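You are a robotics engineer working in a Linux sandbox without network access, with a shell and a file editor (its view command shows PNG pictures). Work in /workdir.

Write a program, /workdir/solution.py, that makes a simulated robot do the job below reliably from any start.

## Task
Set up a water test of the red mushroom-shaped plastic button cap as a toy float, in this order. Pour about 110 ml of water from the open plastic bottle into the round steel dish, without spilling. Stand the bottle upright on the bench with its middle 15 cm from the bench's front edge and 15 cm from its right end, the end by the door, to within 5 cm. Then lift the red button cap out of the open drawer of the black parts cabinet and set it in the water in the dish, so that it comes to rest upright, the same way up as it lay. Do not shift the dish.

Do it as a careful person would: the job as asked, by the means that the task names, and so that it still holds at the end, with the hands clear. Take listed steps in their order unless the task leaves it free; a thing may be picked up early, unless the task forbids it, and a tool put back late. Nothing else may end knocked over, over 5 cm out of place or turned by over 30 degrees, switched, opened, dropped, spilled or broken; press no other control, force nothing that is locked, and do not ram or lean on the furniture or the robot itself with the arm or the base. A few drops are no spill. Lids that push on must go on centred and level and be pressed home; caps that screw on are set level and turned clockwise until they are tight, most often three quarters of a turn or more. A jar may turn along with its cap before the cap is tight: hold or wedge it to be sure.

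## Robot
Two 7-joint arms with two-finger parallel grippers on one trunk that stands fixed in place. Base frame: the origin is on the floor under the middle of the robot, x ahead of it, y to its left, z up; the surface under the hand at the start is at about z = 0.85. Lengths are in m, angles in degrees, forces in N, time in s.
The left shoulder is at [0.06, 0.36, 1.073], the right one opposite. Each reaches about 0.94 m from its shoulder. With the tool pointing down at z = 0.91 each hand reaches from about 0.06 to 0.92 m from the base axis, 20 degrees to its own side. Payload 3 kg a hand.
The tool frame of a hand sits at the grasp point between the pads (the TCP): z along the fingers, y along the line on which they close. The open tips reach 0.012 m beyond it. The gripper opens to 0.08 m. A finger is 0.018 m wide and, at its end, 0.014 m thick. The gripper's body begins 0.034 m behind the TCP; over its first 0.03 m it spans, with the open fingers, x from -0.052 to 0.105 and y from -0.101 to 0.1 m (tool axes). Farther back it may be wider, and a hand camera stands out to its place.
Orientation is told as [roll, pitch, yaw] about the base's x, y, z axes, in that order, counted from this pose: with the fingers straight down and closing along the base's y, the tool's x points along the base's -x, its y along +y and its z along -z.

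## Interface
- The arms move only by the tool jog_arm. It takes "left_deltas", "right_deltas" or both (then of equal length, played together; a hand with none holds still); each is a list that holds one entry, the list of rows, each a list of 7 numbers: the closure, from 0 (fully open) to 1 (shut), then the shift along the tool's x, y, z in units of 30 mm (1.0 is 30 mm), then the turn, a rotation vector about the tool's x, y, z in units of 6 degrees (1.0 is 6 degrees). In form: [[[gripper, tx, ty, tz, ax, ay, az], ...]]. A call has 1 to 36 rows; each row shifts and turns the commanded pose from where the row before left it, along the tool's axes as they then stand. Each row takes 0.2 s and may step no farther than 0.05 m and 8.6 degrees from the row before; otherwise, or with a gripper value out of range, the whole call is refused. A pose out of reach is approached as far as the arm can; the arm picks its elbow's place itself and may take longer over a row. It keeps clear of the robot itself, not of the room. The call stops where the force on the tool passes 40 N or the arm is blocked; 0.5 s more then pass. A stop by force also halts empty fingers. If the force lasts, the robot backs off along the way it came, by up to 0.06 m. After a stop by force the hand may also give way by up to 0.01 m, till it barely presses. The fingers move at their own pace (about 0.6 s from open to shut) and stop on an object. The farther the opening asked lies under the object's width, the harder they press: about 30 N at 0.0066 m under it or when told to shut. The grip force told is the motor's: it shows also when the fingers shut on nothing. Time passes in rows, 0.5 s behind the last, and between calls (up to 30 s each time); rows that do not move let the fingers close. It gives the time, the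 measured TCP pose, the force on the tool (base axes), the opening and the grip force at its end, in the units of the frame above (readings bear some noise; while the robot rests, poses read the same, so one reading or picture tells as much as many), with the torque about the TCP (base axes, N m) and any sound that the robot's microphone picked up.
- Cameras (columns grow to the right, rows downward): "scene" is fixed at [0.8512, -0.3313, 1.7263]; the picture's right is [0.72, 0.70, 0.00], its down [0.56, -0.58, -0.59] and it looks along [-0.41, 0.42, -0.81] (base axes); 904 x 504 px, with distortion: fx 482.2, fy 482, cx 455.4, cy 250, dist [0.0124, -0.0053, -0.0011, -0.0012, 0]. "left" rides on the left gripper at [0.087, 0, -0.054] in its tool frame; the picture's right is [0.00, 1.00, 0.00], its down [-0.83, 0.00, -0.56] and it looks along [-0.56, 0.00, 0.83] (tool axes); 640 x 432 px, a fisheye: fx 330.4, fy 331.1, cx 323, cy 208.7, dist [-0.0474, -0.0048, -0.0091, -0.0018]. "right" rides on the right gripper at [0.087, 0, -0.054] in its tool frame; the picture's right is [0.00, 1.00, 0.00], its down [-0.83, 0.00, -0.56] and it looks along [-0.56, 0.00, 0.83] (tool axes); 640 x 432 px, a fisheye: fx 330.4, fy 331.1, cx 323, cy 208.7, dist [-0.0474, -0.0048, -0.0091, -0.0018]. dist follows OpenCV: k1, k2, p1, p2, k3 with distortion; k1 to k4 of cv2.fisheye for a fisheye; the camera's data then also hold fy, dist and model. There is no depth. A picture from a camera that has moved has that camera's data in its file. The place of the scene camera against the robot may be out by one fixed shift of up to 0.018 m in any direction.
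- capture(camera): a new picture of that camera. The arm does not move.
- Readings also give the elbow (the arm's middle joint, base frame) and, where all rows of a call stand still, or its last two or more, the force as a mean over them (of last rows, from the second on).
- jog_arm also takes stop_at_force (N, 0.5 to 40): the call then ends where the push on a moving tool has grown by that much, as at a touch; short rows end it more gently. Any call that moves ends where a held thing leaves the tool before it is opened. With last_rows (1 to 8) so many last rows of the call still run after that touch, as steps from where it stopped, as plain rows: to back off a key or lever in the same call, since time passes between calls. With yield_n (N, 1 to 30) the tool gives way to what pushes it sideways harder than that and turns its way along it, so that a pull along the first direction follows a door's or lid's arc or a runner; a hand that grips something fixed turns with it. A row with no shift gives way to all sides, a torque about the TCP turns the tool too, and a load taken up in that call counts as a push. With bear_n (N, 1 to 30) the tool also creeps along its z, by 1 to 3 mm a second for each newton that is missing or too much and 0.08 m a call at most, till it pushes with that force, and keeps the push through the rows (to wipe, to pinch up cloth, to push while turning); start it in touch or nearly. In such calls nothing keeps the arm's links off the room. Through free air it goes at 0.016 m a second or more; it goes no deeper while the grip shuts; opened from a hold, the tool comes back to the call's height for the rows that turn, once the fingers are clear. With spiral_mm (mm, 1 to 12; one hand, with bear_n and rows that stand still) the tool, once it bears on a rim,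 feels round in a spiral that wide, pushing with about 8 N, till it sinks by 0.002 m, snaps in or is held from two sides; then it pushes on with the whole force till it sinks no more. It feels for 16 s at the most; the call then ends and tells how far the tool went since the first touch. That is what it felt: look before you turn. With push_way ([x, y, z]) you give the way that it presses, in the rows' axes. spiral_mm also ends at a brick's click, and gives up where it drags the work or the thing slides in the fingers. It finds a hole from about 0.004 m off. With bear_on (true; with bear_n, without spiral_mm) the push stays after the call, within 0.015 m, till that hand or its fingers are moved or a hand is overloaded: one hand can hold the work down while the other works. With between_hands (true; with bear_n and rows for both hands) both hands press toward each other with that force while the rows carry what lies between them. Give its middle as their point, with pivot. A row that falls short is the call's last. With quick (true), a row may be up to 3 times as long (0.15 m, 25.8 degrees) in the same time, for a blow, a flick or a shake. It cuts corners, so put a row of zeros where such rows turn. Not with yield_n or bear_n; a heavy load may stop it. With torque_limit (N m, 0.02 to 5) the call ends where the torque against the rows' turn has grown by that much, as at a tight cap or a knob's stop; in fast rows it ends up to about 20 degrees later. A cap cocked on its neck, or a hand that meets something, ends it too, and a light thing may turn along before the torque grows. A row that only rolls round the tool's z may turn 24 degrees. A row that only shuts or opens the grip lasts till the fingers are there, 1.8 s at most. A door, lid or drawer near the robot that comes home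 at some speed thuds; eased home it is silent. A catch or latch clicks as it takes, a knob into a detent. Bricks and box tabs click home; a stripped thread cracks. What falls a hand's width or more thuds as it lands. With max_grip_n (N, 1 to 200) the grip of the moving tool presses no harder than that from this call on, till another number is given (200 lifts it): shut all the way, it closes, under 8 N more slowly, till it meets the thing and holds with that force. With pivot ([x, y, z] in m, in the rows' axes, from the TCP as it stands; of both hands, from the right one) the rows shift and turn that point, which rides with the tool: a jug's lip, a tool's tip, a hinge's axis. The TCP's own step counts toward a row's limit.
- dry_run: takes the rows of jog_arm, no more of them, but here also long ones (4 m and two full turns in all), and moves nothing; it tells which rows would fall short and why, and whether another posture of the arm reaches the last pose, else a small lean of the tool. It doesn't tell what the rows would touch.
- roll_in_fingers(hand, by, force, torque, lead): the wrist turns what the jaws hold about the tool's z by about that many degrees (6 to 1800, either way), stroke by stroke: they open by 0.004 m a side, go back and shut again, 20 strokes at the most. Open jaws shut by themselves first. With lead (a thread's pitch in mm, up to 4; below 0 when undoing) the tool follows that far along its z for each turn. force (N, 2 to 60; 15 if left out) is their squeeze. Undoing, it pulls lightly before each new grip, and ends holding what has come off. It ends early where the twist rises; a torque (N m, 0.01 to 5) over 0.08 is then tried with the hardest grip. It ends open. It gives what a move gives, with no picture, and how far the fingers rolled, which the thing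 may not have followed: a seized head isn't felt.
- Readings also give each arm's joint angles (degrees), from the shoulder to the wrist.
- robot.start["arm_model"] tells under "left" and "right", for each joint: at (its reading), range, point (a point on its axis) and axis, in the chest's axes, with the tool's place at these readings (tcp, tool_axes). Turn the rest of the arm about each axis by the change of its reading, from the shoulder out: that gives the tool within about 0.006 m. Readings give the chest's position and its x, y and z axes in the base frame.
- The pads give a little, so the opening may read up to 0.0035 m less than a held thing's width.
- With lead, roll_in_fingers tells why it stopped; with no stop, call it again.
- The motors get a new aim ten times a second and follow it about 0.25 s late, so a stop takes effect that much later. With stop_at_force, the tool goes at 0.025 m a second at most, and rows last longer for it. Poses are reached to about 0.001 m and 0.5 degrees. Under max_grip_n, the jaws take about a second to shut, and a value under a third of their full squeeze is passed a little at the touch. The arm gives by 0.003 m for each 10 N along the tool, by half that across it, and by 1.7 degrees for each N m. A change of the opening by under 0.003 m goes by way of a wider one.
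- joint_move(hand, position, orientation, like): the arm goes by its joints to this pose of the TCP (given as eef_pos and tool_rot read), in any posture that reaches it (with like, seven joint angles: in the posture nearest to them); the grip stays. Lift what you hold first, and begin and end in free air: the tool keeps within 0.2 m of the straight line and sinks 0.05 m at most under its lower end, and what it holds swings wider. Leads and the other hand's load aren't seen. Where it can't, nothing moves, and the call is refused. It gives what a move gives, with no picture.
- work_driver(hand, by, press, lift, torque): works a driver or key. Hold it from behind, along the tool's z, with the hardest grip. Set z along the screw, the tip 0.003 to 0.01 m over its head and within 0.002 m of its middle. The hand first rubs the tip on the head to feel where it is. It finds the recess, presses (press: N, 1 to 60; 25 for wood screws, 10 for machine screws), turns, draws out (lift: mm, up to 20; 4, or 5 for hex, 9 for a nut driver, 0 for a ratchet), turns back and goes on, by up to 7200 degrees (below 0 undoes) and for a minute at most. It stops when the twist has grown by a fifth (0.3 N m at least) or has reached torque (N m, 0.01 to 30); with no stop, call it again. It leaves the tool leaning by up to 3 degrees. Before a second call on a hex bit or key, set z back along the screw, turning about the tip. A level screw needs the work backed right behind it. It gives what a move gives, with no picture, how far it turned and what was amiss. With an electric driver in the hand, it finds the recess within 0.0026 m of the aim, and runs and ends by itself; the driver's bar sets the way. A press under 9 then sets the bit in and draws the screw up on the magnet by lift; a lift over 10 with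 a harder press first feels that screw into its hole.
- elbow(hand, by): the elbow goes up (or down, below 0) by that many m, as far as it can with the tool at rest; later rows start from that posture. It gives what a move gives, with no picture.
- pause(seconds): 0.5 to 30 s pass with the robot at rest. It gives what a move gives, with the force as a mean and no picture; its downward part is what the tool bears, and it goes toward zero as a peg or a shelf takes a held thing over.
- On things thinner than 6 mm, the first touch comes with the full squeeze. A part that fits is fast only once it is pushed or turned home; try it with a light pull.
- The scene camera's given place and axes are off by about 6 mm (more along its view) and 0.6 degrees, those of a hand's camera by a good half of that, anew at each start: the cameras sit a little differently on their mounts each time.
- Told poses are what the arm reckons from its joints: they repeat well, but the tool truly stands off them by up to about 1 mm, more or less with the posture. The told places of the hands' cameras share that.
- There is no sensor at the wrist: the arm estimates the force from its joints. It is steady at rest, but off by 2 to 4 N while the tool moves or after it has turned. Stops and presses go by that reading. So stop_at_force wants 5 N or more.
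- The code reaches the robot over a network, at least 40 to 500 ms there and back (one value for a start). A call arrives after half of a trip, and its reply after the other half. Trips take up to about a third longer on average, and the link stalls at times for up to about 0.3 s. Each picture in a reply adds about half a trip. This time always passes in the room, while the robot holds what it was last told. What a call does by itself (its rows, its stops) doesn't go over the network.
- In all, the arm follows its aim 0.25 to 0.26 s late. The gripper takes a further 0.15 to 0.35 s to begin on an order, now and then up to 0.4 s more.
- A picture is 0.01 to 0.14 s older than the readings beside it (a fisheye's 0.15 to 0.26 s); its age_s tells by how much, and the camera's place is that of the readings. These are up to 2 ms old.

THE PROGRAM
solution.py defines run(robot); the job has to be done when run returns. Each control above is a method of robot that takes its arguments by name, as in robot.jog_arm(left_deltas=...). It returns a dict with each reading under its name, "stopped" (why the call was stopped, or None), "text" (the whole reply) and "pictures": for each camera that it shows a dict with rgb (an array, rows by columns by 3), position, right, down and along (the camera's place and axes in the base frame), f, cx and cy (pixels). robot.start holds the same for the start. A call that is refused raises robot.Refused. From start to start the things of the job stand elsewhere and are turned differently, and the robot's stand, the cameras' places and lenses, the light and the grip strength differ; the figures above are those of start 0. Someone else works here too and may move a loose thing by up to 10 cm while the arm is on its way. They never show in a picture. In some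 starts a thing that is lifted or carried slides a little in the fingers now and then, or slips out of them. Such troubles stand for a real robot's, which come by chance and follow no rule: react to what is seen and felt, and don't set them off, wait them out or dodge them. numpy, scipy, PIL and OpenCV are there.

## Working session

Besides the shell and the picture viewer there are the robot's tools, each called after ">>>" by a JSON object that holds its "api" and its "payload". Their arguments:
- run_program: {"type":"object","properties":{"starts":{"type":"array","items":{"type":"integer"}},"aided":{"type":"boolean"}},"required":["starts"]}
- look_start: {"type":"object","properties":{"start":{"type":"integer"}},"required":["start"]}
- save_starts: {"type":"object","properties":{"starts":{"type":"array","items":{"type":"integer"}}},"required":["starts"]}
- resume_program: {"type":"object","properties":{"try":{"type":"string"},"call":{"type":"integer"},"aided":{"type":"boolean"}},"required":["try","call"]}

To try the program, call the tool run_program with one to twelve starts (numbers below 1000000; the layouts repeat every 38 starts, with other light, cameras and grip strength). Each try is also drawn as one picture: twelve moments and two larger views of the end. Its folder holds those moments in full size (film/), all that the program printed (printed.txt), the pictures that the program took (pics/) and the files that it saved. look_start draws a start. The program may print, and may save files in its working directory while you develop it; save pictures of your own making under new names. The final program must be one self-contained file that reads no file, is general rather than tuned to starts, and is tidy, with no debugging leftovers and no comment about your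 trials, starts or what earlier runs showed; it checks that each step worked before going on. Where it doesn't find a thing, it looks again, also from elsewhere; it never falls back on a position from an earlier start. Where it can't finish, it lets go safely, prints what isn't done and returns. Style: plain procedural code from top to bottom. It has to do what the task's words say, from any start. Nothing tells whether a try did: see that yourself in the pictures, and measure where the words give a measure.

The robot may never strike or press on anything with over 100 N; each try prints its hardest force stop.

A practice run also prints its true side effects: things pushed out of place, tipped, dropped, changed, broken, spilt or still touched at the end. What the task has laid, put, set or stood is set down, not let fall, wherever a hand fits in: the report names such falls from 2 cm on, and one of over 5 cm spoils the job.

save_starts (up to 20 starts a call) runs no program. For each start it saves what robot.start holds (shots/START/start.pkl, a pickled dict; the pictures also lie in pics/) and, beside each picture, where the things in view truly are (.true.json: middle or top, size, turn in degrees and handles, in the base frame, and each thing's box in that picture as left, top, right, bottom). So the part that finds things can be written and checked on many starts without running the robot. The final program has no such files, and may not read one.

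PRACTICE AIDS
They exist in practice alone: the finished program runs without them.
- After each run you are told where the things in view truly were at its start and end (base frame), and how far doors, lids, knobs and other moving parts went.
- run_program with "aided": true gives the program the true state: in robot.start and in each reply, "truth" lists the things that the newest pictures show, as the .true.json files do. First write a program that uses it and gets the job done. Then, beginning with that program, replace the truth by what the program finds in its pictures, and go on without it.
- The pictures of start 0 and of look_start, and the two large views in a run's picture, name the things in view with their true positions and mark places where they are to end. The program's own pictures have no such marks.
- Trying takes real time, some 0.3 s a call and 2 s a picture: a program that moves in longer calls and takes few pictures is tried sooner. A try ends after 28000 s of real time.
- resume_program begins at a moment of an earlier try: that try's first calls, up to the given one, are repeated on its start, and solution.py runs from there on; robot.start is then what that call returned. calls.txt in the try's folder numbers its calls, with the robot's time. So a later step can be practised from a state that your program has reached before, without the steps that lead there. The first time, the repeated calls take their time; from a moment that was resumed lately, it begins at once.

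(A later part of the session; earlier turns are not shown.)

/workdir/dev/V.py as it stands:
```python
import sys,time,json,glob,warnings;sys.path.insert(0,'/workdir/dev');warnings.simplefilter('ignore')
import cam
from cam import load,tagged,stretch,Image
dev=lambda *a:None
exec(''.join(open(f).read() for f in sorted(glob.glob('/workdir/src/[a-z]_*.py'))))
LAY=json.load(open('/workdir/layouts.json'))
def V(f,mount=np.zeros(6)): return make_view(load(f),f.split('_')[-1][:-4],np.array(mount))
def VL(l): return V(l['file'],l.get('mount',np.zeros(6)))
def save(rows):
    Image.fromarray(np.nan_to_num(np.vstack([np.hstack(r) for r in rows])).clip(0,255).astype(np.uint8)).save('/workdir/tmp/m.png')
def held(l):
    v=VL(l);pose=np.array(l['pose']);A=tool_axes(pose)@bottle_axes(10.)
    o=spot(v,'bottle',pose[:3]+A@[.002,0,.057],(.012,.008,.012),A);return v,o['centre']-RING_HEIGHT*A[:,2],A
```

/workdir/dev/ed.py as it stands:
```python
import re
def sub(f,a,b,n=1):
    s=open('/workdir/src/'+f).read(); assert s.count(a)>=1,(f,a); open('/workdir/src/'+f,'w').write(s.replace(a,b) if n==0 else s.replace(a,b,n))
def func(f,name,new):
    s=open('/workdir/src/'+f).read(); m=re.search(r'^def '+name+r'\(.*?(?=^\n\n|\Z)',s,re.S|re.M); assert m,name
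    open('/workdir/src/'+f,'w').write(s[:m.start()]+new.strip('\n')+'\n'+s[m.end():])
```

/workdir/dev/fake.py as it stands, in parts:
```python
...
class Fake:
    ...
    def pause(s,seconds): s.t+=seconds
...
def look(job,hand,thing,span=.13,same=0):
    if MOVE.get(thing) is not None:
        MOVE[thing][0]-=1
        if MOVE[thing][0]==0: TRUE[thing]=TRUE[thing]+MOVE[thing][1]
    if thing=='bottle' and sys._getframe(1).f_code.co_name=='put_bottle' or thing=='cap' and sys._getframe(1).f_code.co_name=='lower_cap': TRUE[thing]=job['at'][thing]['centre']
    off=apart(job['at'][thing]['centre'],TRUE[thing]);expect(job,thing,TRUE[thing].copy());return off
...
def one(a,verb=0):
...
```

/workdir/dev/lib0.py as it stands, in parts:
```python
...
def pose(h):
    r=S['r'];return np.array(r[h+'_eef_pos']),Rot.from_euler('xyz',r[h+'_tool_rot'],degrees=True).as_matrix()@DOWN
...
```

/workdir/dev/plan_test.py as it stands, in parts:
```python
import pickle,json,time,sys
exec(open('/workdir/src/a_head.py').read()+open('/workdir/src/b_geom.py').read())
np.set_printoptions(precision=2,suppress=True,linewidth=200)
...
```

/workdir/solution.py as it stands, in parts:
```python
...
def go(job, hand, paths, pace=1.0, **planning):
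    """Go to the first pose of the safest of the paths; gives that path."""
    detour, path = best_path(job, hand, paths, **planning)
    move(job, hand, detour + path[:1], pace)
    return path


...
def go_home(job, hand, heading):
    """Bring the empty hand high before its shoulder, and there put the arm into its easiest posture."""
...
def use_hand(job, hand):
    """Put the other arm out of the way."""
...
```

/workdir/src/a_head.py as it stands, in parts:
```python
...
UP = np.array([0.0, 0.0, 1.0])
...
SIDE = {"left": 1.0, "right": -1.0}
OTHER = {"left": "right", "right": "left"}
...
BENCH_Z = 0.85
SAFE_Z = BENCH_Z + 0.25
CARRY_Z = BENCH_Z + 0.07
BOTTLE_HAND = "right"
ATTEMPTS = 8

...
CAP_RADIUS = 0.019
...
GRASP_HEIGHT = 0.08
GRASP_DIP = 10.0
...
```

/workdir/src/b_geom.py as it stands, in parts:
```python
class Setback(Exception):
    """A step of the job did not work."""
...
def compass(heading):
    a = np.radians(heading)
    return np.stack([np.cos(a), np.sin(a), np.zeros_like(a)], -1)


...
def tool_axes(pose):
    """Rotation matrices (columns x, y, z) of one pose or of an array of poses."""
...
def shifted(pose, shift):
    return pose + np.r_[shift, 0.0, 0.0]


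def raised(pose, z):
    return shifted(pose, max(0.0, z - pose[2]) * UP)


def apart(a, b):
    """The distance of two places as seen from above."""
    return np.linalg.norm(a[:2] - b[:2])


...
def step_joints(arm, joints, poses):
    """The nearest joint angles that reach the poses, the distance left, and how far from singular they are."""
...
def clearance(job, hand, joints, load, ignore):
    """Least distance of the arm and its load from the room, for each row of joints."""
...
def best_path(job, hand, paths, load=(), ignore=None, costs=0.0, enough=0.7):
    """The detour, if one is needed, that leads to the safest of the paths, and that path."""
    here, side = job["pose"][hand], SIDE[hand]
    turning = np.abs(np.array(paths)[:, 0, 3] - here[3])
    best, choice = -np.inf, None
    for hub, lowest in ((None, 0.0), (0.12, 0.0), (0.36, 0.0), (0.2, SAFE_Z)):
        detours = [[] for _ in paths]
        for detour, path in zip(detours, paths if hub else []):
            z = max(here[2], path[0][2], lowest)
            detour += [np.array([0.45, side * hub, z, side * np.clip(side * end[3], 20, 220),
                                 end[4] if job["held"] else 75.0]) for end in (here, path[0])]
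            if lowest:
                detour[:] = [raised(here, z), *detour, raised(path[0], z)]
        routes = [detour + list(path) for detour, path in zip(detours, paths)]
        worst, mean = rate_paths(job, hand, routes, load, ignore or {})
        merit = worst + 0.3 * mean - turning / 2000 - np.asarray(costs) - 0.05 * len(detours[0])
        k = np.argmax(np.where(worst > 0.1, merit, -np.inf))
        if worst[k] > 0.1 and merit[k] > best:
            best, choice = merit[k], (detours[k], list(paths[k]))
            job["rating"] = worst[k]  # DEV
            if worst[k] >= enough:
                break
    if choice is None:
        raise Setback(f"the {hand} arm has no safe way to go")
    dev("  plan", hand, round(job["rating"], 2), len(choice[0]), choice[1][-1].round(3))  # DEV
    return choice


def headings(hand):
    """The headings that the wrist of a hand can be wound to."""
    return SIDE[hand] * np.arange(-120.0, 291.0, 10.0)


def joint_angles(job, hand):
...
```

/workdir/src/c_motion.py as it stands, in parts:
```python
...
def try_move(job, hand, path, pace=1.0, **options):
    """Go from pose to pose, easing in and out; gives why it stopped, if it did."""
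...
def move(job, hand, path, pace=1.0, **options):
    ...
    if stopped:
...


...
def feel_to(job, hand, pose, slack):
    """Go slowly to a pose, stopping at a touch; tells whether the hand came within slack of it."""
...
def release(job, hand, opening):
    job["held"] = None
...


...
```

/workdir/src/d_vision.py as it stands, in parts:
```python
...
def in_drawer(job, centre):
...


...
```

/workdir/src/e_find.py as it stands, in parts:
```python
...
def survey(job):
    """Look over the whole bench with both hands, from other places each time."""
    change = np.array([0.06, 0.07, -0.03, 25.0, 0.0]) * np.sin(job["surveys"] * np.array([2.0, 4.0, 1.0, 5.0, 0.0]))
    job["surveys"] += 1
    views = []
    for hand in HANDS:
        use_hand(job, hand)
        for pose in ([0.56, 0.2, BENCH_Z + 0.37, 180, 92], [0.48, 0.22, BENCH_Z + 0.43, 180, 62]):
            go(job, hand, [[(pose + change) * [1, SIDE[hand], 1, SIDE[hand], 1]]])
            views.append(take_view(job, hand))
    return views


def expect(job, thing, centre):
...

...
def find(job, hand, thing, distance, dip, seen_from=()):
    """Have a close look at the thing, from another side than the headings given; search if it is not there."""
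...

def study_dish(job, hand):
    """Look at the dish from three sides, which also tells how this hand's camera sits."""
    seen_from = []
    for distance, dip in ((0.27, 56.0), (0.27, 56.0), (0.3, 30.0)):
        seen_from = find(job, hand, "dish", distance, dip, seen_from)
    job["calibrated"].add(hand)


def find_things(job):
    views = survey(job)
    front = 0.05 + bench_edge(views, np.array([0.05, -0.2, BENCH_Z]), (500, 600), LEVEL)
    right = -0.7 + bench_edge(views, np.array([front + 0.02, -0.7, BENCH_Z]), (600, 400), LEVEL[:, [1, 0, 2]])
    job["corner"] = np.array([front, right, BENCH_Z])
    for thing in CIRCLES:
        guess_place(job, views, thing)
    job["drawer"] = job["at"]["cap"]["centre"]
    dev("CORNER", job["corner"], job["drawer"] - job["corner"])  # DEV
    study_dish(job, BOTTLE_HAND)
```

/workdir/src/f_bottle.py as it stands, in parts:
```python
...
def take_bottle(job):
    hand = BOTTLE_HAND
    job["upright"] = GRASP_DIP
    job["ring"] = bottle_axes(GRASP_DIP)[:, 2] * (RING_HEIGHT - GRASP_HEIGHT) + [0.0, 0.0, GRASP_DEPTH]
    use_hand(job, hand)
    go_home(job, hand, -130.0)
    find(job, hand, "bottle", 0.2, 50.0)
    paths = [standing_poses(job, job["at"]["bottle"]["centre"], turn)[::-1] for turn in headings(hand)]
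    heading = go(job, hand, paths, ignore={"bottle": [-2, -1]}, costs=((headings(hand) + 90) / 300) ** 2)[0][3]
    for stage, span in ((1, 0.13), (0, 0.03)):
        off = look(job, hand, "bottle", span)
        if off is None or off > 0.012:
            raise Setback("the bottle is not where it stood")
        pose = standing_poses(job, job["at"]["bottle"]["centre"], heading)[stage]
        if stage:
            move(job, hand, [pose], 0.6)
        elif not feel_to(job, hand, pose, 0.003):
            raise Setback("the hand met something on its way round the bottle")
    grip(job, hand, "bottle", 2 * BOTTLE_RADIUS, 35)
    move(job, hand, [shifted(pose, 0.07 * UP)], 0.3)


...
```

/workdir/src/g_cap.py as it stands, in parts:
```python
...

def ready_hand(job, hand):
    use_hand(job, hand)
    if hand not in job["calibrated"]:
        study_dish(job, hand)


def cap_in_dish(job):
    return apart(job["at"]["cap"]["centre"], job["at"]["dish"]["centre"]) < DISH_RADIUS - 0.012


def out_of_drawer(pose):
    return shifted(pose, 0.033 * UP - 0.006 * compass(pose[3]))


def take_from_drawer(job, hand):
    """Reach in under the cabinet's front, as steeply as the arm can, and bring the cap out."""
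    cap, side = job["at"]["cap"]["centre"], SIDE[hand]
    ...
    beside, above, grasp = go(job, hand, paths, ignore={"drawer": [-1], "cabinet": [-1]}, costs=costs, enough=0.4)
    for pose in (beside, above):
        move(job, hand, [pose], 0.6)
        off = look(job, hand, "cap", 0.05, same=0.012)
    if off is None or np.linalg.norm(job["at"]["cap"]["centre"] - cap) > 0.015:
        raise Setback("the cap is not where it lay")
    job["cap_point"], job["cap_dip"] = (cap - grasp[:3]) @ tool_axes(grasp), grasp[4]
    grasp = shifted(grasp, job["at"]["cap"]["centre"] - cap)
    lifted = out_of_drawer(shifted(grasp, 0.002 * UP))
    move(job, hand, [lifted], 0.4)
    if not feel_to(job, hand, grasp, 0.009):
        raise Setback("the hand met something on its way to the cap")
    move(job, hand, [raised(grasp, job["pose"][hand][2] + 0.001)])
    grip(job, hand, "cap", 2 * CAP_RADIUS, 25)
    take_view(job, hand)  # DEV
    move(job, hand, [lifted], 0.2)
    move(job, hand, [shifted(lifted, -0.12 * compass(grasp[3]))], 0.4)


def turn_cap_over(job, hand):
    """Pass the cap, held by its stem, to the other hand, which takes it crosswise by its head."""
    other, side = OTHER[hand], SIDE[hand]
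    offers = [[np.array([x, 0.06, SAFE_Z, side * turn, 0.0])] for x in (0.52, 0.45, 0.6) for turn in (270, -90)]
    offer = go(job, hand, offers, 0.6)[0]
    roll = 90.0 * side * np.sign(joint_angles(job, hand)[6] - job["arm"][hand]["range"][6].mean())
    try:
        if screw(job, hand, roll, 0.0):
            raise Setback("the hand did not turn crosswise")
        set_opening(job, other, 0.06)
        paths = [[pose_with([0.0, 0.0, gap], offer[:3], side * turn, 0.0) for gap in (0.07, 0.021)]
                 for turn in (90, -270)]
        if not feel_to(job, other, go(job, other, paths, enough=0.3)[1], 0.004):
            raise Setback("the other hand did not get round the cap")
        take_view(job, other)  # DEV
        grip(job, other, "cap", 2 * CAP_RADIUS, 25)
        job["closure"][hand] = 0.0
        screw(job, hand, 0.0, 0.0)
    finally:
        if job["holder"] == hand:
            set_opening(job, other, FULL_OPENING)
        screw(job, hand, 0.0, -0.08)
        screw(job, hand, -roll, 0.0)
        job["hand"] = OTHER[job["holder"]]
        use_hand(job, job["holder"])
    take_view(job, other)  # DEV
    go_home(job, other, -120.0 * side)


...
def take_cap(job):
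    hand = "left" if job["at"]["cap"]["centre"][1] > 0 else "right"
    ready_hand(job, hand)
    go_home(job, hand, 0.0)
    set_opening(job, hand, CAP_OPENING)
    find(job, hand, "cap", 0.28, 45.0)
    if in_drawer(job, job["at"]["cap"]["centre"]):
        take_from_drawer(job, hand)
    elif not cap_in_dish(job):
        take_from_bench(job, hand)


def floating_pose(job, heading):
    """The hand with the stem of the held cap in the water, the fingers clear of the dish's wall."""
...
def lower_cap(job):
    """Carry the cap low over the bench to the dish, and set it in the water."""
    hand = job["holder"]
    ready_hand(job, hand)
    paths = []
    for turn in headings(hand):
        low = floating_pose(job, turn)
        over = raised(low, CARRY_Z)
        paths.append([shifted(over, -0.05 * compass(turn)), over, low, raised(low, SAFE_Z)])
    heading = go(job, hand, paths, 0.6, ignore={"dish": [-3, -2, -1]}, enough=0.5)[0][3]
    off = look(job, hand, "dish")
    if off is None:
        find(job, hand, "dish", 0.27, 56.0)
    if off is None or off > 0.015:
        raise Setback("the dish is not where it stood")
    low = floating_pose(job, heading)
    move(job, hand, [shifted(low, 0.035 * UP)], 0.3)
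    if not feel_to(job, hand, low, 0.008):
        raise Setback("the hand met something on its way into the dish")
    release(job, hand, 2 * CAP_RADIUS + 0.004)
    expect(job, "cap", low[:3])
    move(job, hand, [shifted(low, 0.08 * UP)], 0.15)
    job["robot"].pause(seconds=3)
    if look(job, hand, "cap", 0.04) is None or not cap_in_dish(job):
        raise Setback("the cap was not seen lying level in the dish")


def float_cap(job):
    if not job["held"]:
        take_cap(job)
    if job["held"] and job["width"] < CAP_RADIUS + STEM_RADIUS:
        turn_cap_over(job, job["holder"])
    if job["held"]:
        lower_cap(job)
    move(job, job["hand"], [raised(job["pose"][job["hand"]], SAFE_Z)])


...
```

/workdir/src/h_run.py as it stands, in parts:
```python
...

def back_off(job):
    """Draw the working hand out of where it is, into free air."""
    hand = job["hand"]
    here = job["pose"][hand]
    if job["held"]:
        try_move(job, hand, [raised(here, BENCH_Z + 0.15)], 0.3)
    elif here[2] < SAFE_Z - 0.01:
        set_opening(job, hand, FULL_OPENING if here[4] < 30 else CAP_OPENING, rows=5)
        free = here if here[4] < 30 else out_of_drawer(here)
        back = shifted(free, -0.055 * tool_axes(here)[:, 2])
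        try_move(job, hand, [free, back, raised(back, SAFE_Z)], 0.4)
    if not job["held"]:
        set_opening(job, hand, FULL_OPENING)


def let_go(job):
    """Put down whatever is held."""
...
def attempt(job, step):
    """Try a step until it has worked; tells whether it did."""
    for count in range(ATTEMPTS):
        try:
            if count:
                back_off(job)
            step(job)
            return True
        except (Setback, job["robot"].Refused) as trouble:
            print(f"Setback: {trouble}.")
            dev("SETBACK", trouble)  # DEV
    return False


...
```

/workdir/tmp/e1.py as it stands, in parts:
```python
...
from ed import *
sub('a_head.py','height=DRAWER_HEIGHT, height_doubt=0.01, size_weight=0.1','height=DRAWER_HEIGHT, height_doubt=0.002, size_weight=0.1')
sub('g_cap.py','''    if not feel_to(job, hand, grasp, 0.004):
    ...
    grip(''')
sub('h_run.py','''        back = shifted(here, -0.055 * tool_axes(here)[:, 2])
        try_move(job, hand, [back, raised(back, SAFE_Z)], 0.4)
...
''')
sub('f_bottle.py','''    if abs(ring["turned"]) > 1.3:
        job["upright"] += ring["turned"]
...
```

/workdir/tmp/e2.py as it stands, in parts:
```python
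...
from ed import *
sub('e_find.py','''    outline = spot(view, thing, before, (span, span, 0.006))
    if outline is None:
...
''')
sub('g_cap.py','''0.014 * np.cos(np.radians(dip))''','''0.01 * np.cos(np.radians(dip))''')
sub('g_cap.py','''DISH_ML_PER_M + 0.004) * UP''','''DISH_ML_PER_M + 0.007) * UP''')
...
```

```bash
cd /workdir && cat > tmp/e3.py <<'EOF'
import sys; sys.path.insert(0,'dev')
from ed import *
sub('h_run.py','''        free = here if here[4] < 30 else out_of_drawer(here)
        back = shifted(free, -0.055 * tool_axes(here)[:, 2])
        try_move(job, hand, [free, back, raised(back, SAFE_Z)], 0.4)
''','''        try_move(job, hand, way + [raised(way[-1], SAFE_Z)], 0.4)
''')
sub('h_run.py','''    if job["held"]:
        try_move(job, hand, [raised(here, BENCH_Z + 0.15)], 0.3)
''','''    way = out_of_drawer(here) if in_drawer(job, here) else [here]
    if job["held"]:
        try_move(job, hand, way + [raised(way[-1], CARRY_Z + GRASP_HEIGHT * (job["held"] == "bottle"))], 0.3)
''')
func('g_cap.py','out_of_drawer','''def out_of_drawer(pose):
    """The way of the hand up over the drawer's front, and then back."""
    return [shifted(pose, 0.035 * UP - back * compass(pose[3])) for back in (0.006, 0.126)]
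''')
sub('g_cap.py','''    lifted = out_of_drawer(shifted(grasp, 0.002 * UP))
''','''    lifted, outside = out_of_drawer(grasp)
''')
sub('g_cap.py','''[shifted(lifted, -0.12 * compass(grasp[3]))]''','''[outside]''')
EOF
python3 tmp/e3.py && ./mk && cat > tmp/why.py <<'EOF'
import sys
A=sys.argv[1:];__name__='x'
exec(open('/workdir/dev/fake.py').read())
_bp=best_path
def best_path(job,hand,paths,load=(),ignore=None,**k):
    try: return _bp(job,hand,paths,load,ignore,**k)
    except Setback:
        print('FAIL in',sys._getframe(2).f_code.co_name,{k:v['centre'] for k,v in job['at'].items()},job['pose'][hand],joint_angles(job,hand).round())
        arm=job['arm'][hand];P=np.array(paths);q=np.tile(joint_angles(job,hand),(len(P),1));here=np.tile(job['pose'][hand],(len(P),1));W=np.ones((len(P),P.shape[1],5));Q=[]
        for leg in range(P.shape[1]):
            way=P[:,leg]-here;near=[n for n,l in (ignore or {}).items() if leg-P.shape[1] in l]
            steps=int(max(np.abs(way[:,:3]).max()/.025,np.abs(way[:,3:]).max()/6))+1
            for s in np.arange(1,steps+1)/steps:
                q,miss,fr=step_joints(arm,q,here+s*way);sl=np.minimum(q-arm['range'][:,0],arm['range'][:,1]-q).min(1)
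                W[:,leg]=np.minimum(W[:,leg],np.array([(sl-2)/15,1.2-miss/.002,(140-abs(q[:,2]))/80,fr/.07,clearance(job,hand,q,np.reshape(load,(-1,4)),near)/.025]).T.clip(-3))
            here=P[:,leg];Q.append(q)
        np.set_printoptions(precision=2)
        for i in np.argsort(-W.min(2).mean(1))[:5]: print(P[i,0],W[i].min(1),W[i].argmin(1),Q[W[i].min(1).argmin()][i].round())
        sys.exit()
dev=lambda *a:None
one((int(A[0]),A[1],int(A[2])),1)
EOF
for a in "4 dish" "16 dish" "21 dish" "34 fall"; do OMP_NUM_THREADS=1 python3 tmp/why.py $a 0; done
```

```text
1164 solution.py
FAIL in bring_to_dish {'bottle': array([ 0.709, -0.112,  0.991]), 'dish': array([0.47 , 0.45 , 0.885]), 'cap': array([0.877, 0.021, 0.91 ])} [  0.708  -0.109   1.001 -70.     10.   ] [ 42.  48.  -6.  75. -68.  97. -55.]
[ 0.51  0.35  1.   40.   10.  ] [ 1.    0.85  0.9   0.97  0.76 -3.   -3.   -3.   -3.  ] [0 3 3 3 4 1 1 1 1] [  54.   59.   20.   37.  -19.   69. -146.]
[ 0.38  0.49  1.   50.   10.  ] [-1.08 -1.11 -0.14  0.71  1.   -2.1  -3.   -3.    0.07] [4 4 4 3 0 1 1 1 4] [  67.   80.    3.   13.   -2.   92. -165.]
[ 0.5   0.35  1.   30.   10.  ] [ 1.    1.   -0.4  -0.45 -0.01 -3.   -3.   -3.   -0.86] [0 0 4 4 4 1 1 1 4] [  61.   69.   20.   30.  -21.   81. -139.]
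[ 0.53  0.36  1.   50.   10.  ] [ 0.24 -3.    0.3   0.39  1.   -3.   -3.   -3.    0.11] [0 1 3 3 0 1 1 1 4] [  40.   42.   21.   85.  -46.   19. -140.]
[ 0.38  0.51  1.   40.   10.  ] [-2.   -2.   -1.01  0.98  0.98 -3.   -3.   -3.   -0.02] [4 4 4 4 4 1 1 1 4] [  54.   64.   28.   32.  -26.   75. -146.]
FAIL in bring_to_dish {'bottle': array([ 0.571, -0.073,  0.991]), 'dish': array([0.422, 0.408, 0.885]), 'cap': array([ 0.827, -0.029,  0.91 ])} [  0.57   -0.07    1.001 -80.     10.   ] [ 46.  41.   3.  85. -59. 114. -43.]
[ 0.46  0.31  1.   40.   10.  ] [ 1.    0.92  0.06  0.04  0.36  0.26 -2.5  -3.   -3.  ] [0 3 4 4 4 4 1 1 1] [  83.   99.   14.    6.  -33.  125. -173.]
[ 0.48  0.32  1.   50.   10.  ] [ 0.1  -1.11  0.23  0.55  0.93  0.68 -1.94 -3.   -3.  ] [0 1 3 3 3 4 1 1 1] [  81.   99.   14.    6.  -30.  130. -185.]
[ 0.45  0.31  1.   30.   10.  ] [ 1.    1.   -1.62 -1.66 -1.08 -0.3  -3.   -0.51 -1.63] [0 0 4 4 4 4 1 4 4] [  50.   60.   33.   39.  -21.   84. -134.]
[ 0.33  0.45  1.   50.   10.  ] [-2.   -2.   -1.45  0.81  1.    0.95 -2.16 -3.   -3.  ] [4 4 4 3 0 4 1 1 1] [  81.   99.   19.    6.  -39.  120. -185.]
[ 0.49  0.33  1.   60.   10.  ] [-3.   -3.   -3.   -0.29  0.82  1.   -0.14 -3.   -3.  ] [1 1 1 1 3 0 1 1 1] [  38.   42.   24.   84. -164.   23.  -15.]
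Setback: the dish is not where it stood.
FAIL in bring_to_dish {'bottle': array([ 0.63 , -0.224,  0.991]), 'dish': array([0.445, 0.416, 0.885]), 'cap': array([ 0.827, -0.029,  0.91 ])} [ 0.501  0.222  1.001 30.    10.   ] [  49.   25.    8.  110. -139.   43.  -31.]
[ 0.49  0.32  1.   40.   10.  ] [ 1.    0.87  0.69  0.67  0.86  0.71 -3.   -1.43  0.6 ] [0 3 4 4 4 4 1 1 3] [  67.   78.   20.   15.  -17.  100. -155.]
[ 0.35  0.46  1.   50.   10.  ] [-1.5  -1.51 -0.71  0.75  1.    0.96 -3.    0.04  0.11] [4 4 4 3 0 3 1 3 0] [  61.   70.   18.   25.  -14.   98. -163.]
[ 0.5   0.33  1.   50.   10.  ] [ 0.02 -3.   -3.    0.34  0.98  0.96 -3.    0.06  0.2 ] [0 1 1 3 3 3 1 3 0] [  78.   66.  -60.   42. -118.  -33.  -14.]
[ 0.36  0.47  1.   40.   10.  ] [-2.   -2.   -1.89  0.67  1.    0.87 -3.   -3.    0.68] [4 4 4 4 0 3 1 1 4] [  64.   78.   27.   14.  -23.  101. -154.]
[ 0.47  0.32  1.   30.   10.  ] [ 1.    1.   -0.92 -0.96 -0.3   0.12 -3.   -3.   -3.  ] [0 0 4 4 4 4 1 1 1] [  49.   60.   27.   37.  -14.   80. -132.]
Poured 110 ml.
FAIL in lower_cap {'bottle': array([ 0.33 , -0.22 ,  0.991]), 'dish': array([0.283, 0.188, 0.885]), 'cap': array([0.472, 0.082, 0.862])} [ 0.472  0.082  0.92  10.    90.   ] [  14.    5.   20.  137.   -3.   38. -134.]
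[   0.29    0.24    0.92 -100.     90.  ] [-3.   -0.12 -0.02 -0.1 ] [1 0 0 0] [  71.  -58.  -60.  174.  -57.   61. -209.]
[   0.3     0.23    0.92 -110.     90.  ] [-3.   -3.    0.1  -0.13] [1 1 0 0] [  81.  -71.  -70.  172.  -68.   74. -209.]
[  0.27   0.23   0.92 290.    90.  ] [-3.   -3.   -0.09 -0.07] [1 1 0 0] [  2. -57.  47. 174.  47.  56. 111.]
[  0.27   0.24   0.92 280.    90.  ] [-3.   -3.   -0.11 -0.09] [1 1 0 0] [  1. -53.  45. 174.  44.  53. 101.]
[  0.28   0.24   0.92 270.    90.  ] [-3.   -3.   -0.13 -0.11] [1 1 0 0] [  0. -49.  42. 174.  41.  50.  92.]
```

```bash
cd /workdir && cat > tmp/e4.py <<'EOF'
import sys; sys.path.insert(0,'dev')
from ed import *
sub('a_head.py','BOTTLE_HAND = "right"\n','')
sub('b_geom.py','''    if choice is None:
''','''    if choice is None:
        job["unfit"] = hand
''')
sub('e_find.py','''    study_dish(job, BOTTLE_HAND)
''','')
func('e_find.py','study_dish','''def ready_hand(job, hand):
    """Turn to this hand; the first time, look at the dish from three sides to learn how its camera sits."""
    use_hand(job, hand)
    if hand not in job["calibrated"]:
        seen_from = []
        for distance, dip in ((0.27, 56.0), (0.27, 56.0), (0.3, 30.0)):
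            seen_from = find(job, hand, "dish", distance, dip, seen_from)
        job["calibrated"].add(hand)


def choose_hand(job, favoured):
    """Ready the favoured hand, or the other one if that has just failed to reach something."""
    hand = OTHER[favoured] if job["unfit"] == favoured else favoured
    ready_hand(job, hand)
    return hand
''')
sub('g_cap.py','''def ready_hand(job, hand):
    use_hand(job, hand)
    if hand not in job["calibrated"]:
        study_dish(job, hand)


''','')
sub('g_cap.py','''    hand = "left" if job["at"]["cap"]["centre"][1] > 0 else "right"
    ready_hand(job, hand)
''','''    hand = choose_hand(job, "left" if job["at"]["cap"]["centre"][1] > 0 else "right")
''')
sub('f_bottle.py','''    hand = BOTTLE_HAND
    job["upright"] = GRASP_DIP''','''    hand = choose_hand(job, "right")
    job["upright"] = GRASP_DIP''')
sub('f_bottle.py','''    use_hand(job, hand)
    go_home(job, hand, -130.0)''','''    go_home(job, hand, 130.0 * SIDE[hand])''')
sub('f_bottle.py','''    heading = go(job, hand, paths, ignore={"bottle": [-2, -1]}, costs=((headings(hand) + 90) / 300) ** 2)[0][3]''',
'''    costs = ((SIDE[hand] * headings(hand) - 90) / 300) ** 2
    heading = go(job, hand, paths, ignore={"bottle": [-2, -1]}, costs=costs)[0][3]''')
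sub('f_bottle.py','BOTTLE_HAND','job["holder"]',0)
sub('h_run.py','''    """Try a step until it has worked; tells whether it did."""
''','''    """Try a step until it has worked, changing hands where one cannot reach; tells whether it did."""
    job["unfit"] = None
''')
sub('h_run.py','''                back_off(job)
            step(job)''','''                back_off(job)
            if job["held"] and job["holder"] == job["unfit"]:
                let_go(job)
            step(job)''')
EOF
python3 tmp/e4.py && ./mk && grep -n "BOTTLE_HAND\|study_dish" solution.py; sed -i 's/^def measure_water.*/def measure_water(job): return 200. if job["water"][1]==235 else job["water"][0]+50/' dev/fake.py; timeout 570 python3 dev/fake.py dish,fall 1
```

```text
1168 solution.py
(3, 'dish', 0) 248 (0.011, 'lower_cap') (17.0, 4, 'find') (0.29, 'put_bottle') [] 0
(4, 'dish', 0) 272 (0.016, 'release') (17.0, 4, 'lower_cap') (0.74, 'find') ['Setback: the right arm has no safe way to go.'] 1
(16, 'dish', 0) 270 (0.016, 'release') (18.0, 4, 'tip_bottle') (0.74, 'lower_cap') ['Setback: the right arm has no safe way to go.'] 1
(21, 'dish', 0) 299 (0.016, 'release') (18.0, 4, 'tip_bottle') (0.74, 'lower_cap') ['Setback: the right arm has no safe way to go.'] 1
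(30, 'dish', 0) 192 (0.013, 'take_from_drawer') (19.0, 7, 'find') (0.22, 'take_from_drawer') [] 0
(0, 'fall', 0) 216 (0.016, 'release') (8.0, 4, 'lower_cap') (0.38, 'lower_cap') [] 0
(6, 'fall', 0) 194 (-0.016, 'take_from_bench') (17.0, 4, 'find') (0.81, 'lower_cap') [] 0
(7, 'fall', 0) 196 (-0.008, 'take_from_bench') (16.0, 4, 'put_bottle') (0.81, 'lower_cap') [] 0
(9, 'fall', 0) 201 (-0.019, 'take_from_bench') (15.0, 4, 'put_bottle') (0.57, 'take_from_bench') [] 0
(11, 'fall', 0) 222 (-0.019, 'take_from_bench') (14.0, 4, 'lower_cap') (0.78, 'lower_cap') [] 0
(14, 'fall', 0) 216 (-0.019, 'take_from_bench') (14.0, 4, 'lower_cap') (0.81, 'lower_cap') [] 0
(15, 'fall', 0) 191 (-0.019, 'take_from_bench') (21.0, 7, 'find') (0.81, 'lower_cap') [] 0
(17, 'fall', 0) 237 (-0.019, 'take_from_bench') (5.0, 4, 'lower_cap') (0.23, 'lower_cap') [] 0
(19, 'fall', 0) 238 (0.008, 'take_from_bench') (4.0, 4, 'lower_cap') (0.14, 'lower_cap') [] 0
(23, 'fall', 0) 215 (0.016, 'release') (7.0, 4, 'lower_cap') (0.35, 'lower_cap') [] 0
(27, 'fall', 0) 225 (-0.019, 'take_from_bench') (14.0, 4, 'lower_cap') (0.55, 'take_from_bench') [] 0
(34, 'fall', 0) 266 (0.016, 'release') (18.0, 4, 'find') (0.81, 'lower_cap') ['Setback: the left arm has no safe way to go.'] 1
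(35, 'fall', 0) 238 (-0.019, 'take_from_bench') (4.0, 4, 'lower_cap') (0.13, 'lower_cap') [] 0
(36, 'fall', 0) 193 (-0.019, 'take_from_bench') (21.0, 7, 'find') (0.81, 'lower_cap') [] 0
76 runs, mean time 214.73684210526315
```

```bash
cd /workdir && cat > tmp/e5.py <<'EOF'
import sys; sys.path.insert(0,'dev')
from ed import *
sub('g_cap.py','''    hand = choose_hand(job, "left" if job["at"]["cap"]["centre"][1] > 0 else "right")
''','''    cap, dish = job["at"]["cap"]["centre"], job["at"]["dish"]["centre"]
    far_left = cap[1] > 0 if in_drawer(job, cap) else dish[1] > 0.3
    hand = choose_hand(job, "left" if far_left else "right")
''')
sub('g_cap.py','shifted(over, -0.05 * compass(turn))','shifted(over, -0.08 * compass(turn))')
sub('g_cap.py','''    move(job, hand, [shifted(low, 0.035 * UP)], 0.3)''','''    move(job, hand, [shifted(low, 0.032 * UP)], 0.3)''')
EOF
python3 tmp/e5.py && ./mk && timeout 570 python3 dev/fake.py none,fall 1 | grep -v "(-0.0.., 'take_from_bench')"; ./lg runs/016_start56 | grep -B8 -A48 "SETBACK the cap" | grep -v plan | cut -c1-150
```

```text
1170 solution.py
(30, 'none', 0) 190 (0.013, 'take_from_drawer') (19.0, 2, 'take_from_drawer') (0.22, 'take_from_drawer') [] 0
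76 runs, mean time 205.57894736842104
 jog r 371.7 5 [0.878 -0.029 0.913 0. 49.5 ] err [0.4 0.6 3.6 0. -0.5] q [25 62 -4 58 -29 25 -134] F [-0.2,0.1,2.9] o 0.0464 0.1 
 jog r 372.9 2 [0.878 -0.029 0.913 0.1 50. ] err [0.3 0.5 -1. 0.1 0. ] q [24 62 -3 58 -29 26 -134] F [1.5,1.3,3.9] o 0.0464 0.1 
 jog r 375.9 8 [0.879 -0.03 0.913 -0. 50. ] err [0.4 -1. 0.1 -0.1 0. ] q [24 62 -3 58 -29 26 -134] F [-1.0,1.0,4.0] o 0.0367 22.2 
PIC36 r take_from_drawer<take_cap {b: [1,-1,0],d: [2,0,-1],c: [1,0,-4,1]}
 jog r 378.7 7 [0.871 -0.03 0.942 0.064 50.2 ] err [-0.5 0.1 -2. 0.1 0.2] q [24 57 -3 62 -29 27 -134] F [1.2,0.4,-0.3] o 0.0367 22.7 
 jog r 381.7 11 [0.752 -0.029 0.944 0.136 50.1 ] err [0.1 0.6 -0.7 0.1 0.1] q [38 37 -16 98 -39 14 -117] F [0.9,1.0,0.2] o 0.0367 22.3 
 jog r 385.2 21 [0.599 0.02 0.933 0.224 51.8 ] err [182.5 -56.7 12.6 0.2 -3.2] q [61 24 -28 119 -54 14 -92] F [0.9,1.4,-0.5] o 0.0079 0.1 @ 12 (right 
SETBACK the cap slipped out of the fingers
 jog r 387.2 5 [0.6 0.018 0.933 -0.015 51.9 ] err [1.6 -2.1 0. -0.2 0.1] q [61 24 -28 119 -54 14 -92] F [0.0,0.2,-0.9] o 0.0468 0.1 
 jog r 391.8 19 [0.559 0.02 1.1 0.077 52.2 ] err [0.3 0.4 0.4 -0.1 0.4] q [61 2 -21 121 -43 34 -108] F [0.1,1.3,0.3] o 0.0468 0.2 
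 jog r 393.3 3 [0.559 0.02 1.1 0.077 52.2 ] err [-0.1 0.1 -0.2 0. 0. ] q [61 2 -21 121 -43 34 -108] F [0.6,1.1,0.1] o 0.0799 0.0 
 jog r 396.8 13 [0.58 -0.2 1.179 -29.899 89.6 ] err [0. 0.4 -1.1 0.1 -0.4] q [50 -4 -31 107 -2 76 -131] F [1.6,0.8,1.1] o 0.0799 0.1 
 jog r 401.4 1 [0.58 -0.2 1.18 -180. 90. ] err [0.2 0.1 -0. 0. 0. ] q [29 -4 -11 106 -1 77 18] F [3.0,-3.2,-2.2] o 0.0799 0.1 
 jog r 406.6 21 [0.299 -0.7 1.2 -210.1 89.9 ] err [-0.6 -0.5 -0.4 -0.1 -0.1] q [1 -38 -42 125 -24 86 -2] F [2.7,-5.2,-3.3] o 0.0799 0.1 
 jog l 412.5 23 [0.494 0.097 1.061 210.044 56.1 ] err [0.6 -0.2 0.2 0. 0.1] q [14 6 8 113 25 85 44] F [-2.4,3.0,-1.3] o 0.0799 0.1 
PIC37 l look<find {b: [1,-1,0],d: [2,0,-1],c: [-29,130,-1]}
 spot dish 0.9 ((0.93),([0.4603,0.078 ,0.8869]))
 look dish [0.4577 0.0768 0.8842] off 0.003 mount [0.2 -2. 2.2 0.2 0. -0. ]
 jog l 419.8 24 [0.457 0.035 1.062 89.8 56. ] err [-0.3 0.2 1.4 -0.2 0. ] q [25 10 24 107 -25 91 -34] F [1.3,0.7,1.1] o 0.0799 0.1 
PIC38 l look<find {b: [1,-1,0],d: [2,0,-1],c: [-29,130,-1]}
 spot dish 0.95 ((0.97),([0.4576,0.0767,0.8849]))
 look dish [0.4576 0.0768 0.8842] off 0.0002 mount [0.2 -2.1 2.3 0.2 0. 0. ]
 jog l 425.1 15 [0.338 0.033 1.051 20.413 30.1 ] err [0. -0.3 -0.4 0.4 0.1] q [36 -19 32 149 -60 62 -55] F [3.7,-1.1,0.8] o 0.0799 0.0 
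PIC39 l look<find {b: [1,-1,0],d: [2,0,-1],c: [-29,130,-1]}
 spot dish 0.85 ((0.97),([0.4576,0.0771,0.881 ]))
 look dish [0.4575 0.0769 0.8839] off 0.0013 mount [0.3 -1.1 1.9 0.4 0. 0. ]
 jog l 430.4 16 [0.581 0.199 1.18 29.599 89.9 ] err [0.9 -0.8 -0. -0.4 -0.1] q [34 -4 -17 107 -1 77 -132] F [1.4,-0.7,-0.6] o 0.0799 0.1 
 jog l 432.1 1 [0.58 0.2 1.18 -0.1 89.9 ] err [-0.3 -0.2 -0.1 -0.1 -0.1] q [20 -4 -3 107 0 77 -163] F [2.3,-0.6,-0.1] o 0.0799 0.1 
 jog l 434.1 3 [0.58 0.2 1.18 0.1 89.9 ] err [0.1 -0.1 -0.1 0.2 0. ] q [20 -4 -3 107 0 77 -163] F [2.7,-0.4,0.6] o 0.0472 0.0 
 jog l 437.3 10 [0.522 0.02 1.037 -0.1 45. ] err [-0.8 0.3 0.5 -0.1 0. ] q [19 -2 19 134 -71 27 -82] F [3.8,-0.8,1.7] o 0.0472 0.1 
PIC40 l look<find {b: [1,-1,0],d: [2,0,-1],c: [-29,130,-1]}
 spot cap 1.0 ((1.0),([0.6356,-0.1226,0.8381]))
 look cap [0.6287 -0.1116 0.861 ] off 0.1377 mount [0.3 -1.1 1.9 0.4 0. 0. ]
 jog l 441.8 10 [0.628 -0.111 0.949 -0.2 90.1 ] err [-0.3 0.2 -0.9 -0.2 0.1] q [21 45 27 75 -21 66 -130] F [2.0,0.4,-0.5] o 0.0472 0.0 
PIC41 l look<take_from_bench {b: [1,-1,0],d: [2,0,-1],c: [1,-2,-1]}
 spot cap 1.0 ((0.92),([0.6231,-0.1113,0.8552]))
 look cap [0.6279 -0.1112 0.8622] off 0.0017 mount [-0.1 -1.7 1.8 0.3 0.1 0.2]
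 jog l 444.3 3 [0.628 -0.111 0.949 -0.2 90. ] err [0.1 0.1 0. 0. -0.1] q [21 45 27 75 -21 65 -130] F [2.5,0.6,-0.4] o 0.0529 0.0 
 jog l 448.4 10 [0.628 -0.111 0.877 0.3 90. ] err [0.4 -0.2 0.9 0.3 0. ] q [21 50 26 77 -23 58 -129] F [0.0,-0.9,-0.3] o 0.0529 0.1 
 jog l 452.2 15 [0.628 -0.112 0.878 0.3 90. ] err [0.1 -0.2 0.9 0. 0. ] q [21 50 26 77 -23 58 -129] F [-0.1,-0.7,4.0] o 0.0306 7.9 
 jog l 454.9 3 [0.629 -0.111 0.879 0.4 89.9 ] err [0.2 0.3 1.3 0.1 -0.1] q [21 50 26 77 -23 58 -129] F [-0.3,0.1,0.8] o 0.0526 0.1 
 jog l 456.4 3 [0.628 -0.111 0.863 -0.201 90.3 ] err [0. -0.1 -2.1 -0.2 0.3] q [22 51 25 76 -23 58 -129] F [-1.9,0.0,1.9] o 0.0526 0.1 
 jog l 457.7 2 [0.628 -0.111 0.865 -0.2 89.8 ] err [-0.3 0.1 -0.4 -0.2 -0.2] q [21 51 26 77 -23 57 -129] F [0.7,-0.1,0.0] o 0.0526 0.0 
 jog l 460.2 8 [0.628 -0.111 0.865 -0.2 89.9 ] err [0. 0.1 0. 0. 0.1] q [21 51 26 77 -23 57 -129] F [1.3,-0.1,0.1] o 0.0364 22.0 
 jog l 462.6 8 [0.627 -0.111 0.92 -0.2 89.9 ] err [-0.7 -0.4 0.1 0. 0. ] q [20 46 27 77 -22 62 -130] F [1.6,-1.5,-1.7] o 0.0364 22.0 
 jog l 467.6 18 [0.407 0.076 0.92 0.299 90.3 ] err [-0.6 -0.6 0.3 0.3 0.3] q [2 -3 38 146 3 36 -142] F [2.3,-1.0,-0.9] o 0.0364 22.3 
PIC42 l look<lower_cap {b: [1,-1,0],d: [2,0,-1],c: [225,-188,-56,3]}
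 spot dish 0.79 ((0.78),([0.4564,0.0758,0.8862]))
 look dish [0.4574 0.0768 0.8841] off 0.0025 mount [-1.1 -4.7 2.6 -0.3 0.3 -0.1]
 jog l 471.0 7 [0.458 0.076 0.913 -0.202 89.6 ] err [0.4 -0.3 0.4 -0.2 -0.4] q [0 5 35 140 -5 36 -141] F [1.8,-1.4,-1.3] o 0.0364 22.0 
```

```bash
cd /workdir && cat > tmp/e6.py <<'EOF'
import sys; sys.path.insert(0,'dev')
from ed import *
sub('a_head.py','CARRY_Z = BENCH_Z + 0.07\n','OVER_DISH_Z = BENCH_Z + 0.07\nCARRY_Z = BENCH_Z + 0.045\n')
sub('g_cap.py','CARRY_Z','OVER_DISH_Z',0)
sub('h_run.py','CARRY_Z','OVER_DISH_Z',0)
func('g_cap.py','lower_cap','''def carry_cap(job, hand):
    """Carry the cap low over the bench to the dish's side, and see where the dish stands; gives the heading."""
    here, paths = job["pose"][hand], []
    go(job, hand, [[np.r_[here[:2], CARRY_Z, here[3:]]], [here]], 0.4, costs=[0.0, 0.7], enough=0.0)
    for turn in headings(hand):
        low = floating_pose(job, turn)
        for aside in (-60.0, 0.0, 60.0):
            near = np.r_[(job["at"]["dish"]["centre"] - 0.105 * compass(turn + aside))[:2], CARRY_Z, low[3:]]
            paths.append([near, raised(near, OVER_DISH_Z), raised(low, OVER_DISH_Z), low, raised(low, SAFE_Z)])
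    costs = [2 * apart(path[0], here) for path in paths]
    path = go(job, hand, paths, 0.6, ignore={"dish": [-3, -2, -1]}, costs=costs, enough=0.5)
    move(job, hand, path[1:2], 0.3)
    off = look(job, hand, "dish")
    if off is None:
        find(job, hand, "dish", 0.27, 56.0)
    if off is None or off > 0.015:
        raise Setback("the dish is not where it stood")
    return path[0][3]


def lower_cap(job):
    """Bring the cap to the dish, set it in the water and see that it lies there."""
    hand = job["holder"]
    ready_hand(job, hand)
    low = floating_pose(job, carry_cap(job, hand))
    move(job, hand, [shifted(low, 0.035 * UP)], 0.4)
    if not feel_to(job, hand, low, 0.008):
        raise Setback("the hand met something on its way into the dish")
    release(job, hand, 2 * CAP_RADIUS + 0.004)
    expect(job, "cap", low[:3])
    move(job, hand, [shifted(low, 0.08 * UP)], 0.15)
    job["robot"].pause(seconds=3)
    if look(job, hand, "cap", 0.04) is None or not cap_in_dish(job):
        raise Setback("the cap was not seen lying level in the dish")
''')
EOF
python3 tmp/e6.py && ./mk && OMP_NUM_THREADS=1 python3 dev/fake.py v 30 none 0 2 | tail -32;  timeout 570 python3 dev/fake.py none,fall 1 | grep -v "(-0.0.., 'take_from_bench')"
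```

```text
1180 solution.py
   jog r [  0.478  -0.218   0.925 -40.     10.   ] [ 33.  10.  10. 150. -93.  80. -21.]
   jog r [  0.436  -0.183   1.1   -40.     10.   ] [ 38. -19.  14. 152. -78.  81. -47.]
   jog r [  0.58  -0.2    1.18 -40.    90.  ] [  41.   -4.  -23.  106.   -1.   77. -122.]
   jog r [ 0.58 -0.2   1.18  0.   90.  ] [  17.   -3.    0.  106.    0.   77. -163.]
   jog r [ 0.58 -0.2   1.18  0.   90.  ] [  17.   -3.    0.  106.    0.   77. -163.]
  plan right 1.0 0 [ 0.851 -0.029  1.085 -0.    45.   ]
   jog r [ 0.851 -0.029  1.085 -0.    45.   ] [  28.   42.   -6.   71.  -28.   29. -135.]
  plan right 0.22 0 [ 0.925 -0.03   0.915 20.    42.   ]
   jog r [ 0.891 -0.168  0.98  20.    42.   ] [  -3.   50.   20.   80.  -24.    6. -174.]
   jog r [ 0.891 -0.168  0.98  20.    42.   ] [  -3.   50.   20.   80.  -24.    6. -174.]
   jog r [ 0.901 -0.038  0.97  20.    42.   ] [  14.   60.   11.   59.  -23.   14. -165.]
   jog r [ 0.919 -0.032  0.95  20.    42.   ] [  15.   70.   12.   45.  -22.   18. -168.]
   jog r [ 0.925 -0.03   0.915 20.    42.   ] [  16.   80.   13.   32.  -20.   21. -171.]
   jog r [ 0.925 -0.03   0.916 20.    42.   ] [  16.   79.   13.   32.  -20.   21. -171.]
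   jog r [ 0.925 -0.03   0.916 20.    42.   ] [  16.   79.   13.   32.  -20.   21. -171.]
   jog r [ 0.919 -0.032  0.95  20.    42.   ] [  15.   70.   12.   45.  -22.   18. -168.]
   jog r [ 0.806 -0.073  0.95  20.    42.   ] [  19.   42.   -2.   95.  -28.   -6. -153.]
  plan right 0.52 0 [ 0.806 -0.073  0.895 20.    42.   ]
   jog r [ 0.806 -0.073  0.895 20.    42.   ] [  23.   48.   -7.   93.  -27.  -10. -151.]
  plan right 0.64 4 [   0.562    0.16     1.1   -230.      50.   ]
   jog r [  0.45  -0.2    1.1  -20.    42.  ] [ 37. -35.  -5. 157. -65.  44. -85.]
   jog r [   0.45   -0.2     1.1  -120.     46.  ] [ 29.   1.   4. 113. -20. 105. -26.]
   jog r [   0.45   -0.2     1.1  -220.     50.  ] [ 17.  -8.  -8. 124.  28.  92.  43.]
   jog r [   0.632    0.076    0.895 -230.      50.   ] [28. 48.  1. 75. 41. 72. 60.]
   jog r [   0.632    0.076    0.92  -230.      50.   ] [28. 46.  1. 75. 41. 73. 61.]
   jog r [   0.562    0.16     0.918 -230.      50.   ] [35. 43.  3. 81. 43. 65. 66.]
   jog r [   0.562    0.16     0.883 -230.      50.   ] [35. 46.  3. 81. 43. 63. 64.]
   jog r [   0.562    0.16     0.883 -230.      50.   ] [35. 46.  3. 81. 43. 63. 64.]
   jog r [   0.562    0.16     0.963 -230.      50.   ] [35. 39.  3. 81. 42. 68. 68.]
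   jog r [   0.562    0.16     1.1   -230.      50.   ] [35. 33.  2. 72. 39. 80. 78.]
Done.
((30, 'none', 0), 219, {'c': (0.013, 'take_from_drawer'), 'sl': (17.0, 4, 'carry_cap'), 'r': (0.22, 'take_from_drawer')}, [])
(30, 'none', 0) 219 (0.013, 'take_from_drawer') (17.0, 4, 'carry_cap') (0.22, 'take_from_drawer') [] 0
(3, 'fall', 0) 215 (0.003, 'carry_cap') (19.0, 4, 'put_bottle') (0.14, 'carry_cap') [] 0
76 runs, mean time 219.8684210526316
```

```bash
cd /workdir && cat > tmp/cc.py <<'EOF'
import sys
__name__='__main__x'
exec(open('/workdir/dev/fake.py').read())
__name__='__main__'
def dev(*a):
    if a[0]=='  plan' and sys._getframe(3).f_code.co_name=='carry_cap': OUT.append((a[1][0],float(a[2]),a[3],int(a[4][3])))
def two(n):
    global OUT;OUT=[];r=one((n,'none',0));return n,LAY[str(n)]['cap'][0],LAY[str(n)]['dish'],OUT
pour_water=stand_bottle=lambda job:expect(job,'bottle',job['corner']+[.15,.15,.141])
import multiprocessing as mp
for r in mp.Pool().map(two,range(38)): print(*r)
EOF
OMP_NUM_THREADS=1 python3 tmp/cc.py
```

```text
0 0.877 [0.377, 0.228] [('l', 1.0, 0, 0), ('l', 1.0, 0, 150)]
1 0.827 [0.478, 0.315] [('r', 0.86, 0, 0), ('r', 0.73, 0, 30)]
2 0.827 [0.329, 0.126] [('l', 0.53, 0, 0), ('l', 0.61, 0, 180)]
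3 0.827 [0.399, -0.052] [('l', 0.89, 0, 0), ('l', 0.98, 0, 200)]
4 0.877 [0.445, 0.373] [('l', 1.0, 0, 0), ('l', 1.0, 0, 120)]
5 0.877 [0.415, 0.044] [('r', 0.93, 0, 0), ('r', 1.0, 0, -210)]
6 0.877 [0.356, -0.035] [('l', 1.0, 0, 0), ('l', 1.0, 0, 210)]
7 0.877 [0.39, -0.05] [('r', 1.0, 0, 0), ('r', 1.0, 0, -170)]
8 0.877 [0.395, 0.064] [('r', 0.93, 0, 0), ('r', 1.0, 0, -200)]
9 0.877 [0.373, -0.075] [('r', 0.93, 0, 0), ('r', 0.99, 0, -180)]
10 0.877 [0.418, -0.094] [('r', 0.94, 0, 0), ('r', 0.99, 0, -180)]
11 0.877 [0.45, 0.212] [('l', 1.0, 0, 0), ('l', 1.0, 0, 140)]
12 0.877 [0.34, 0.078] [('r', 1.0, 0, 0), ('r', 1.0, 0, -190)]
13 0.877 [0.457, 0.232] [('r', 1.0, 0, 0), ('r', 0.51, 0, 90)]
14 0.827 [0.318, 0.057] [('l', 0.89, 0, 0), ('l', 0.96, 0, 170)]
15 0.827 [0.453, 0.161] [('r', 0.69, 0, 0), ('r', 0.82, 0, -250)]
16 0.827 [0.472, 0.322] [('r', 0.86, 0, 0), ('r', 0.74, 0, 30)]
17 0.877 [0.355, 0.266] [('r', 1.0, 0, 0), ('r', 1.0, 4, -210)]
18 0.877 [0.456, 0.077] [('r', 1.0, 0, 0), ('r', 0.82, 0, -260)]
19 0.827 [0.352, 0.286] [('r', 0.86, 0, 0), ('r', 0.57, 0, -250)]
20 0.877 [0.428, 0.018] [('l', 1.0, 0, 0), ('l', 0.99, 0, 170)]
21 0.827 [0.475, 0.323] [('r', 0.86, 0, 0), ('r', 0.75, 0, 30)]
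22 0.827 [0.401, 0.173] [('r', 0.86, 0, 0), ('r', 0.93, 0, -250)]
23 0.877 [0.381, 0.251] [('l', 1.0, 0, 0), ('l', 1.0, 0, 140)]
24 0.877 [0.429, 0.109] [('r', 1.0, 0, 0), ('r', 0.84, 0, -260)]
25 0.877 [0.339, 0.148] [('l', 0.95, 0, 0), ('l', 0.99, 0, 170)]
26 0.877 [0.52, -0.029] [('l', 1.0, 0, 0), ('l', 0.61, 0, 270)]
27 0.877 [0.474, 0.259] [('r', 1.0, 0, 0), ('r', 0.59, 0, 90)]
28 0.877 [0.503, 0.172] [('r', 1.0, 0, 0), ('r', 1.0, 4, -220)]
29 0.877 [0.463, 0.019] [('r', 1.0, 0, 0), ('r', 0.89, 0, -240)]
30 0.927 [0.565, 0.156] [('r', 0.52, 0, 20), ('r', 0.64, 4, -230)]
31 0.827 [0.32, 0.102] [('l', 0.89, 0, 0), ('l', 0.96, 0, 170)]
32 0.877 [0.359, 0.111] [('r', 1.0, 0, 0), ('r', 1.0, 0, -230)]
33 0.877 [0.473, -0.004] [('r', 1.0, 0, 0), ('r', 0.89, 0, -120)]
34 0.777 [0.283, 0.188] [('r', 0.81, 0, 0), ('r', 0.94, 0, -210)]
35 0.827 [0.347, 0.274] [('r', 0.86, 0, 0), ('r', 0.7, 0, -250)]
36 0.827 [0.439, 0.241] [('r', 0.86, 0, 0), ('r', 0.9, 4, -220)]
37 0.877 [0.388, 0.193] [('r', 1.0, 0, 0), ('r', 0.66, 0, -260)]
```

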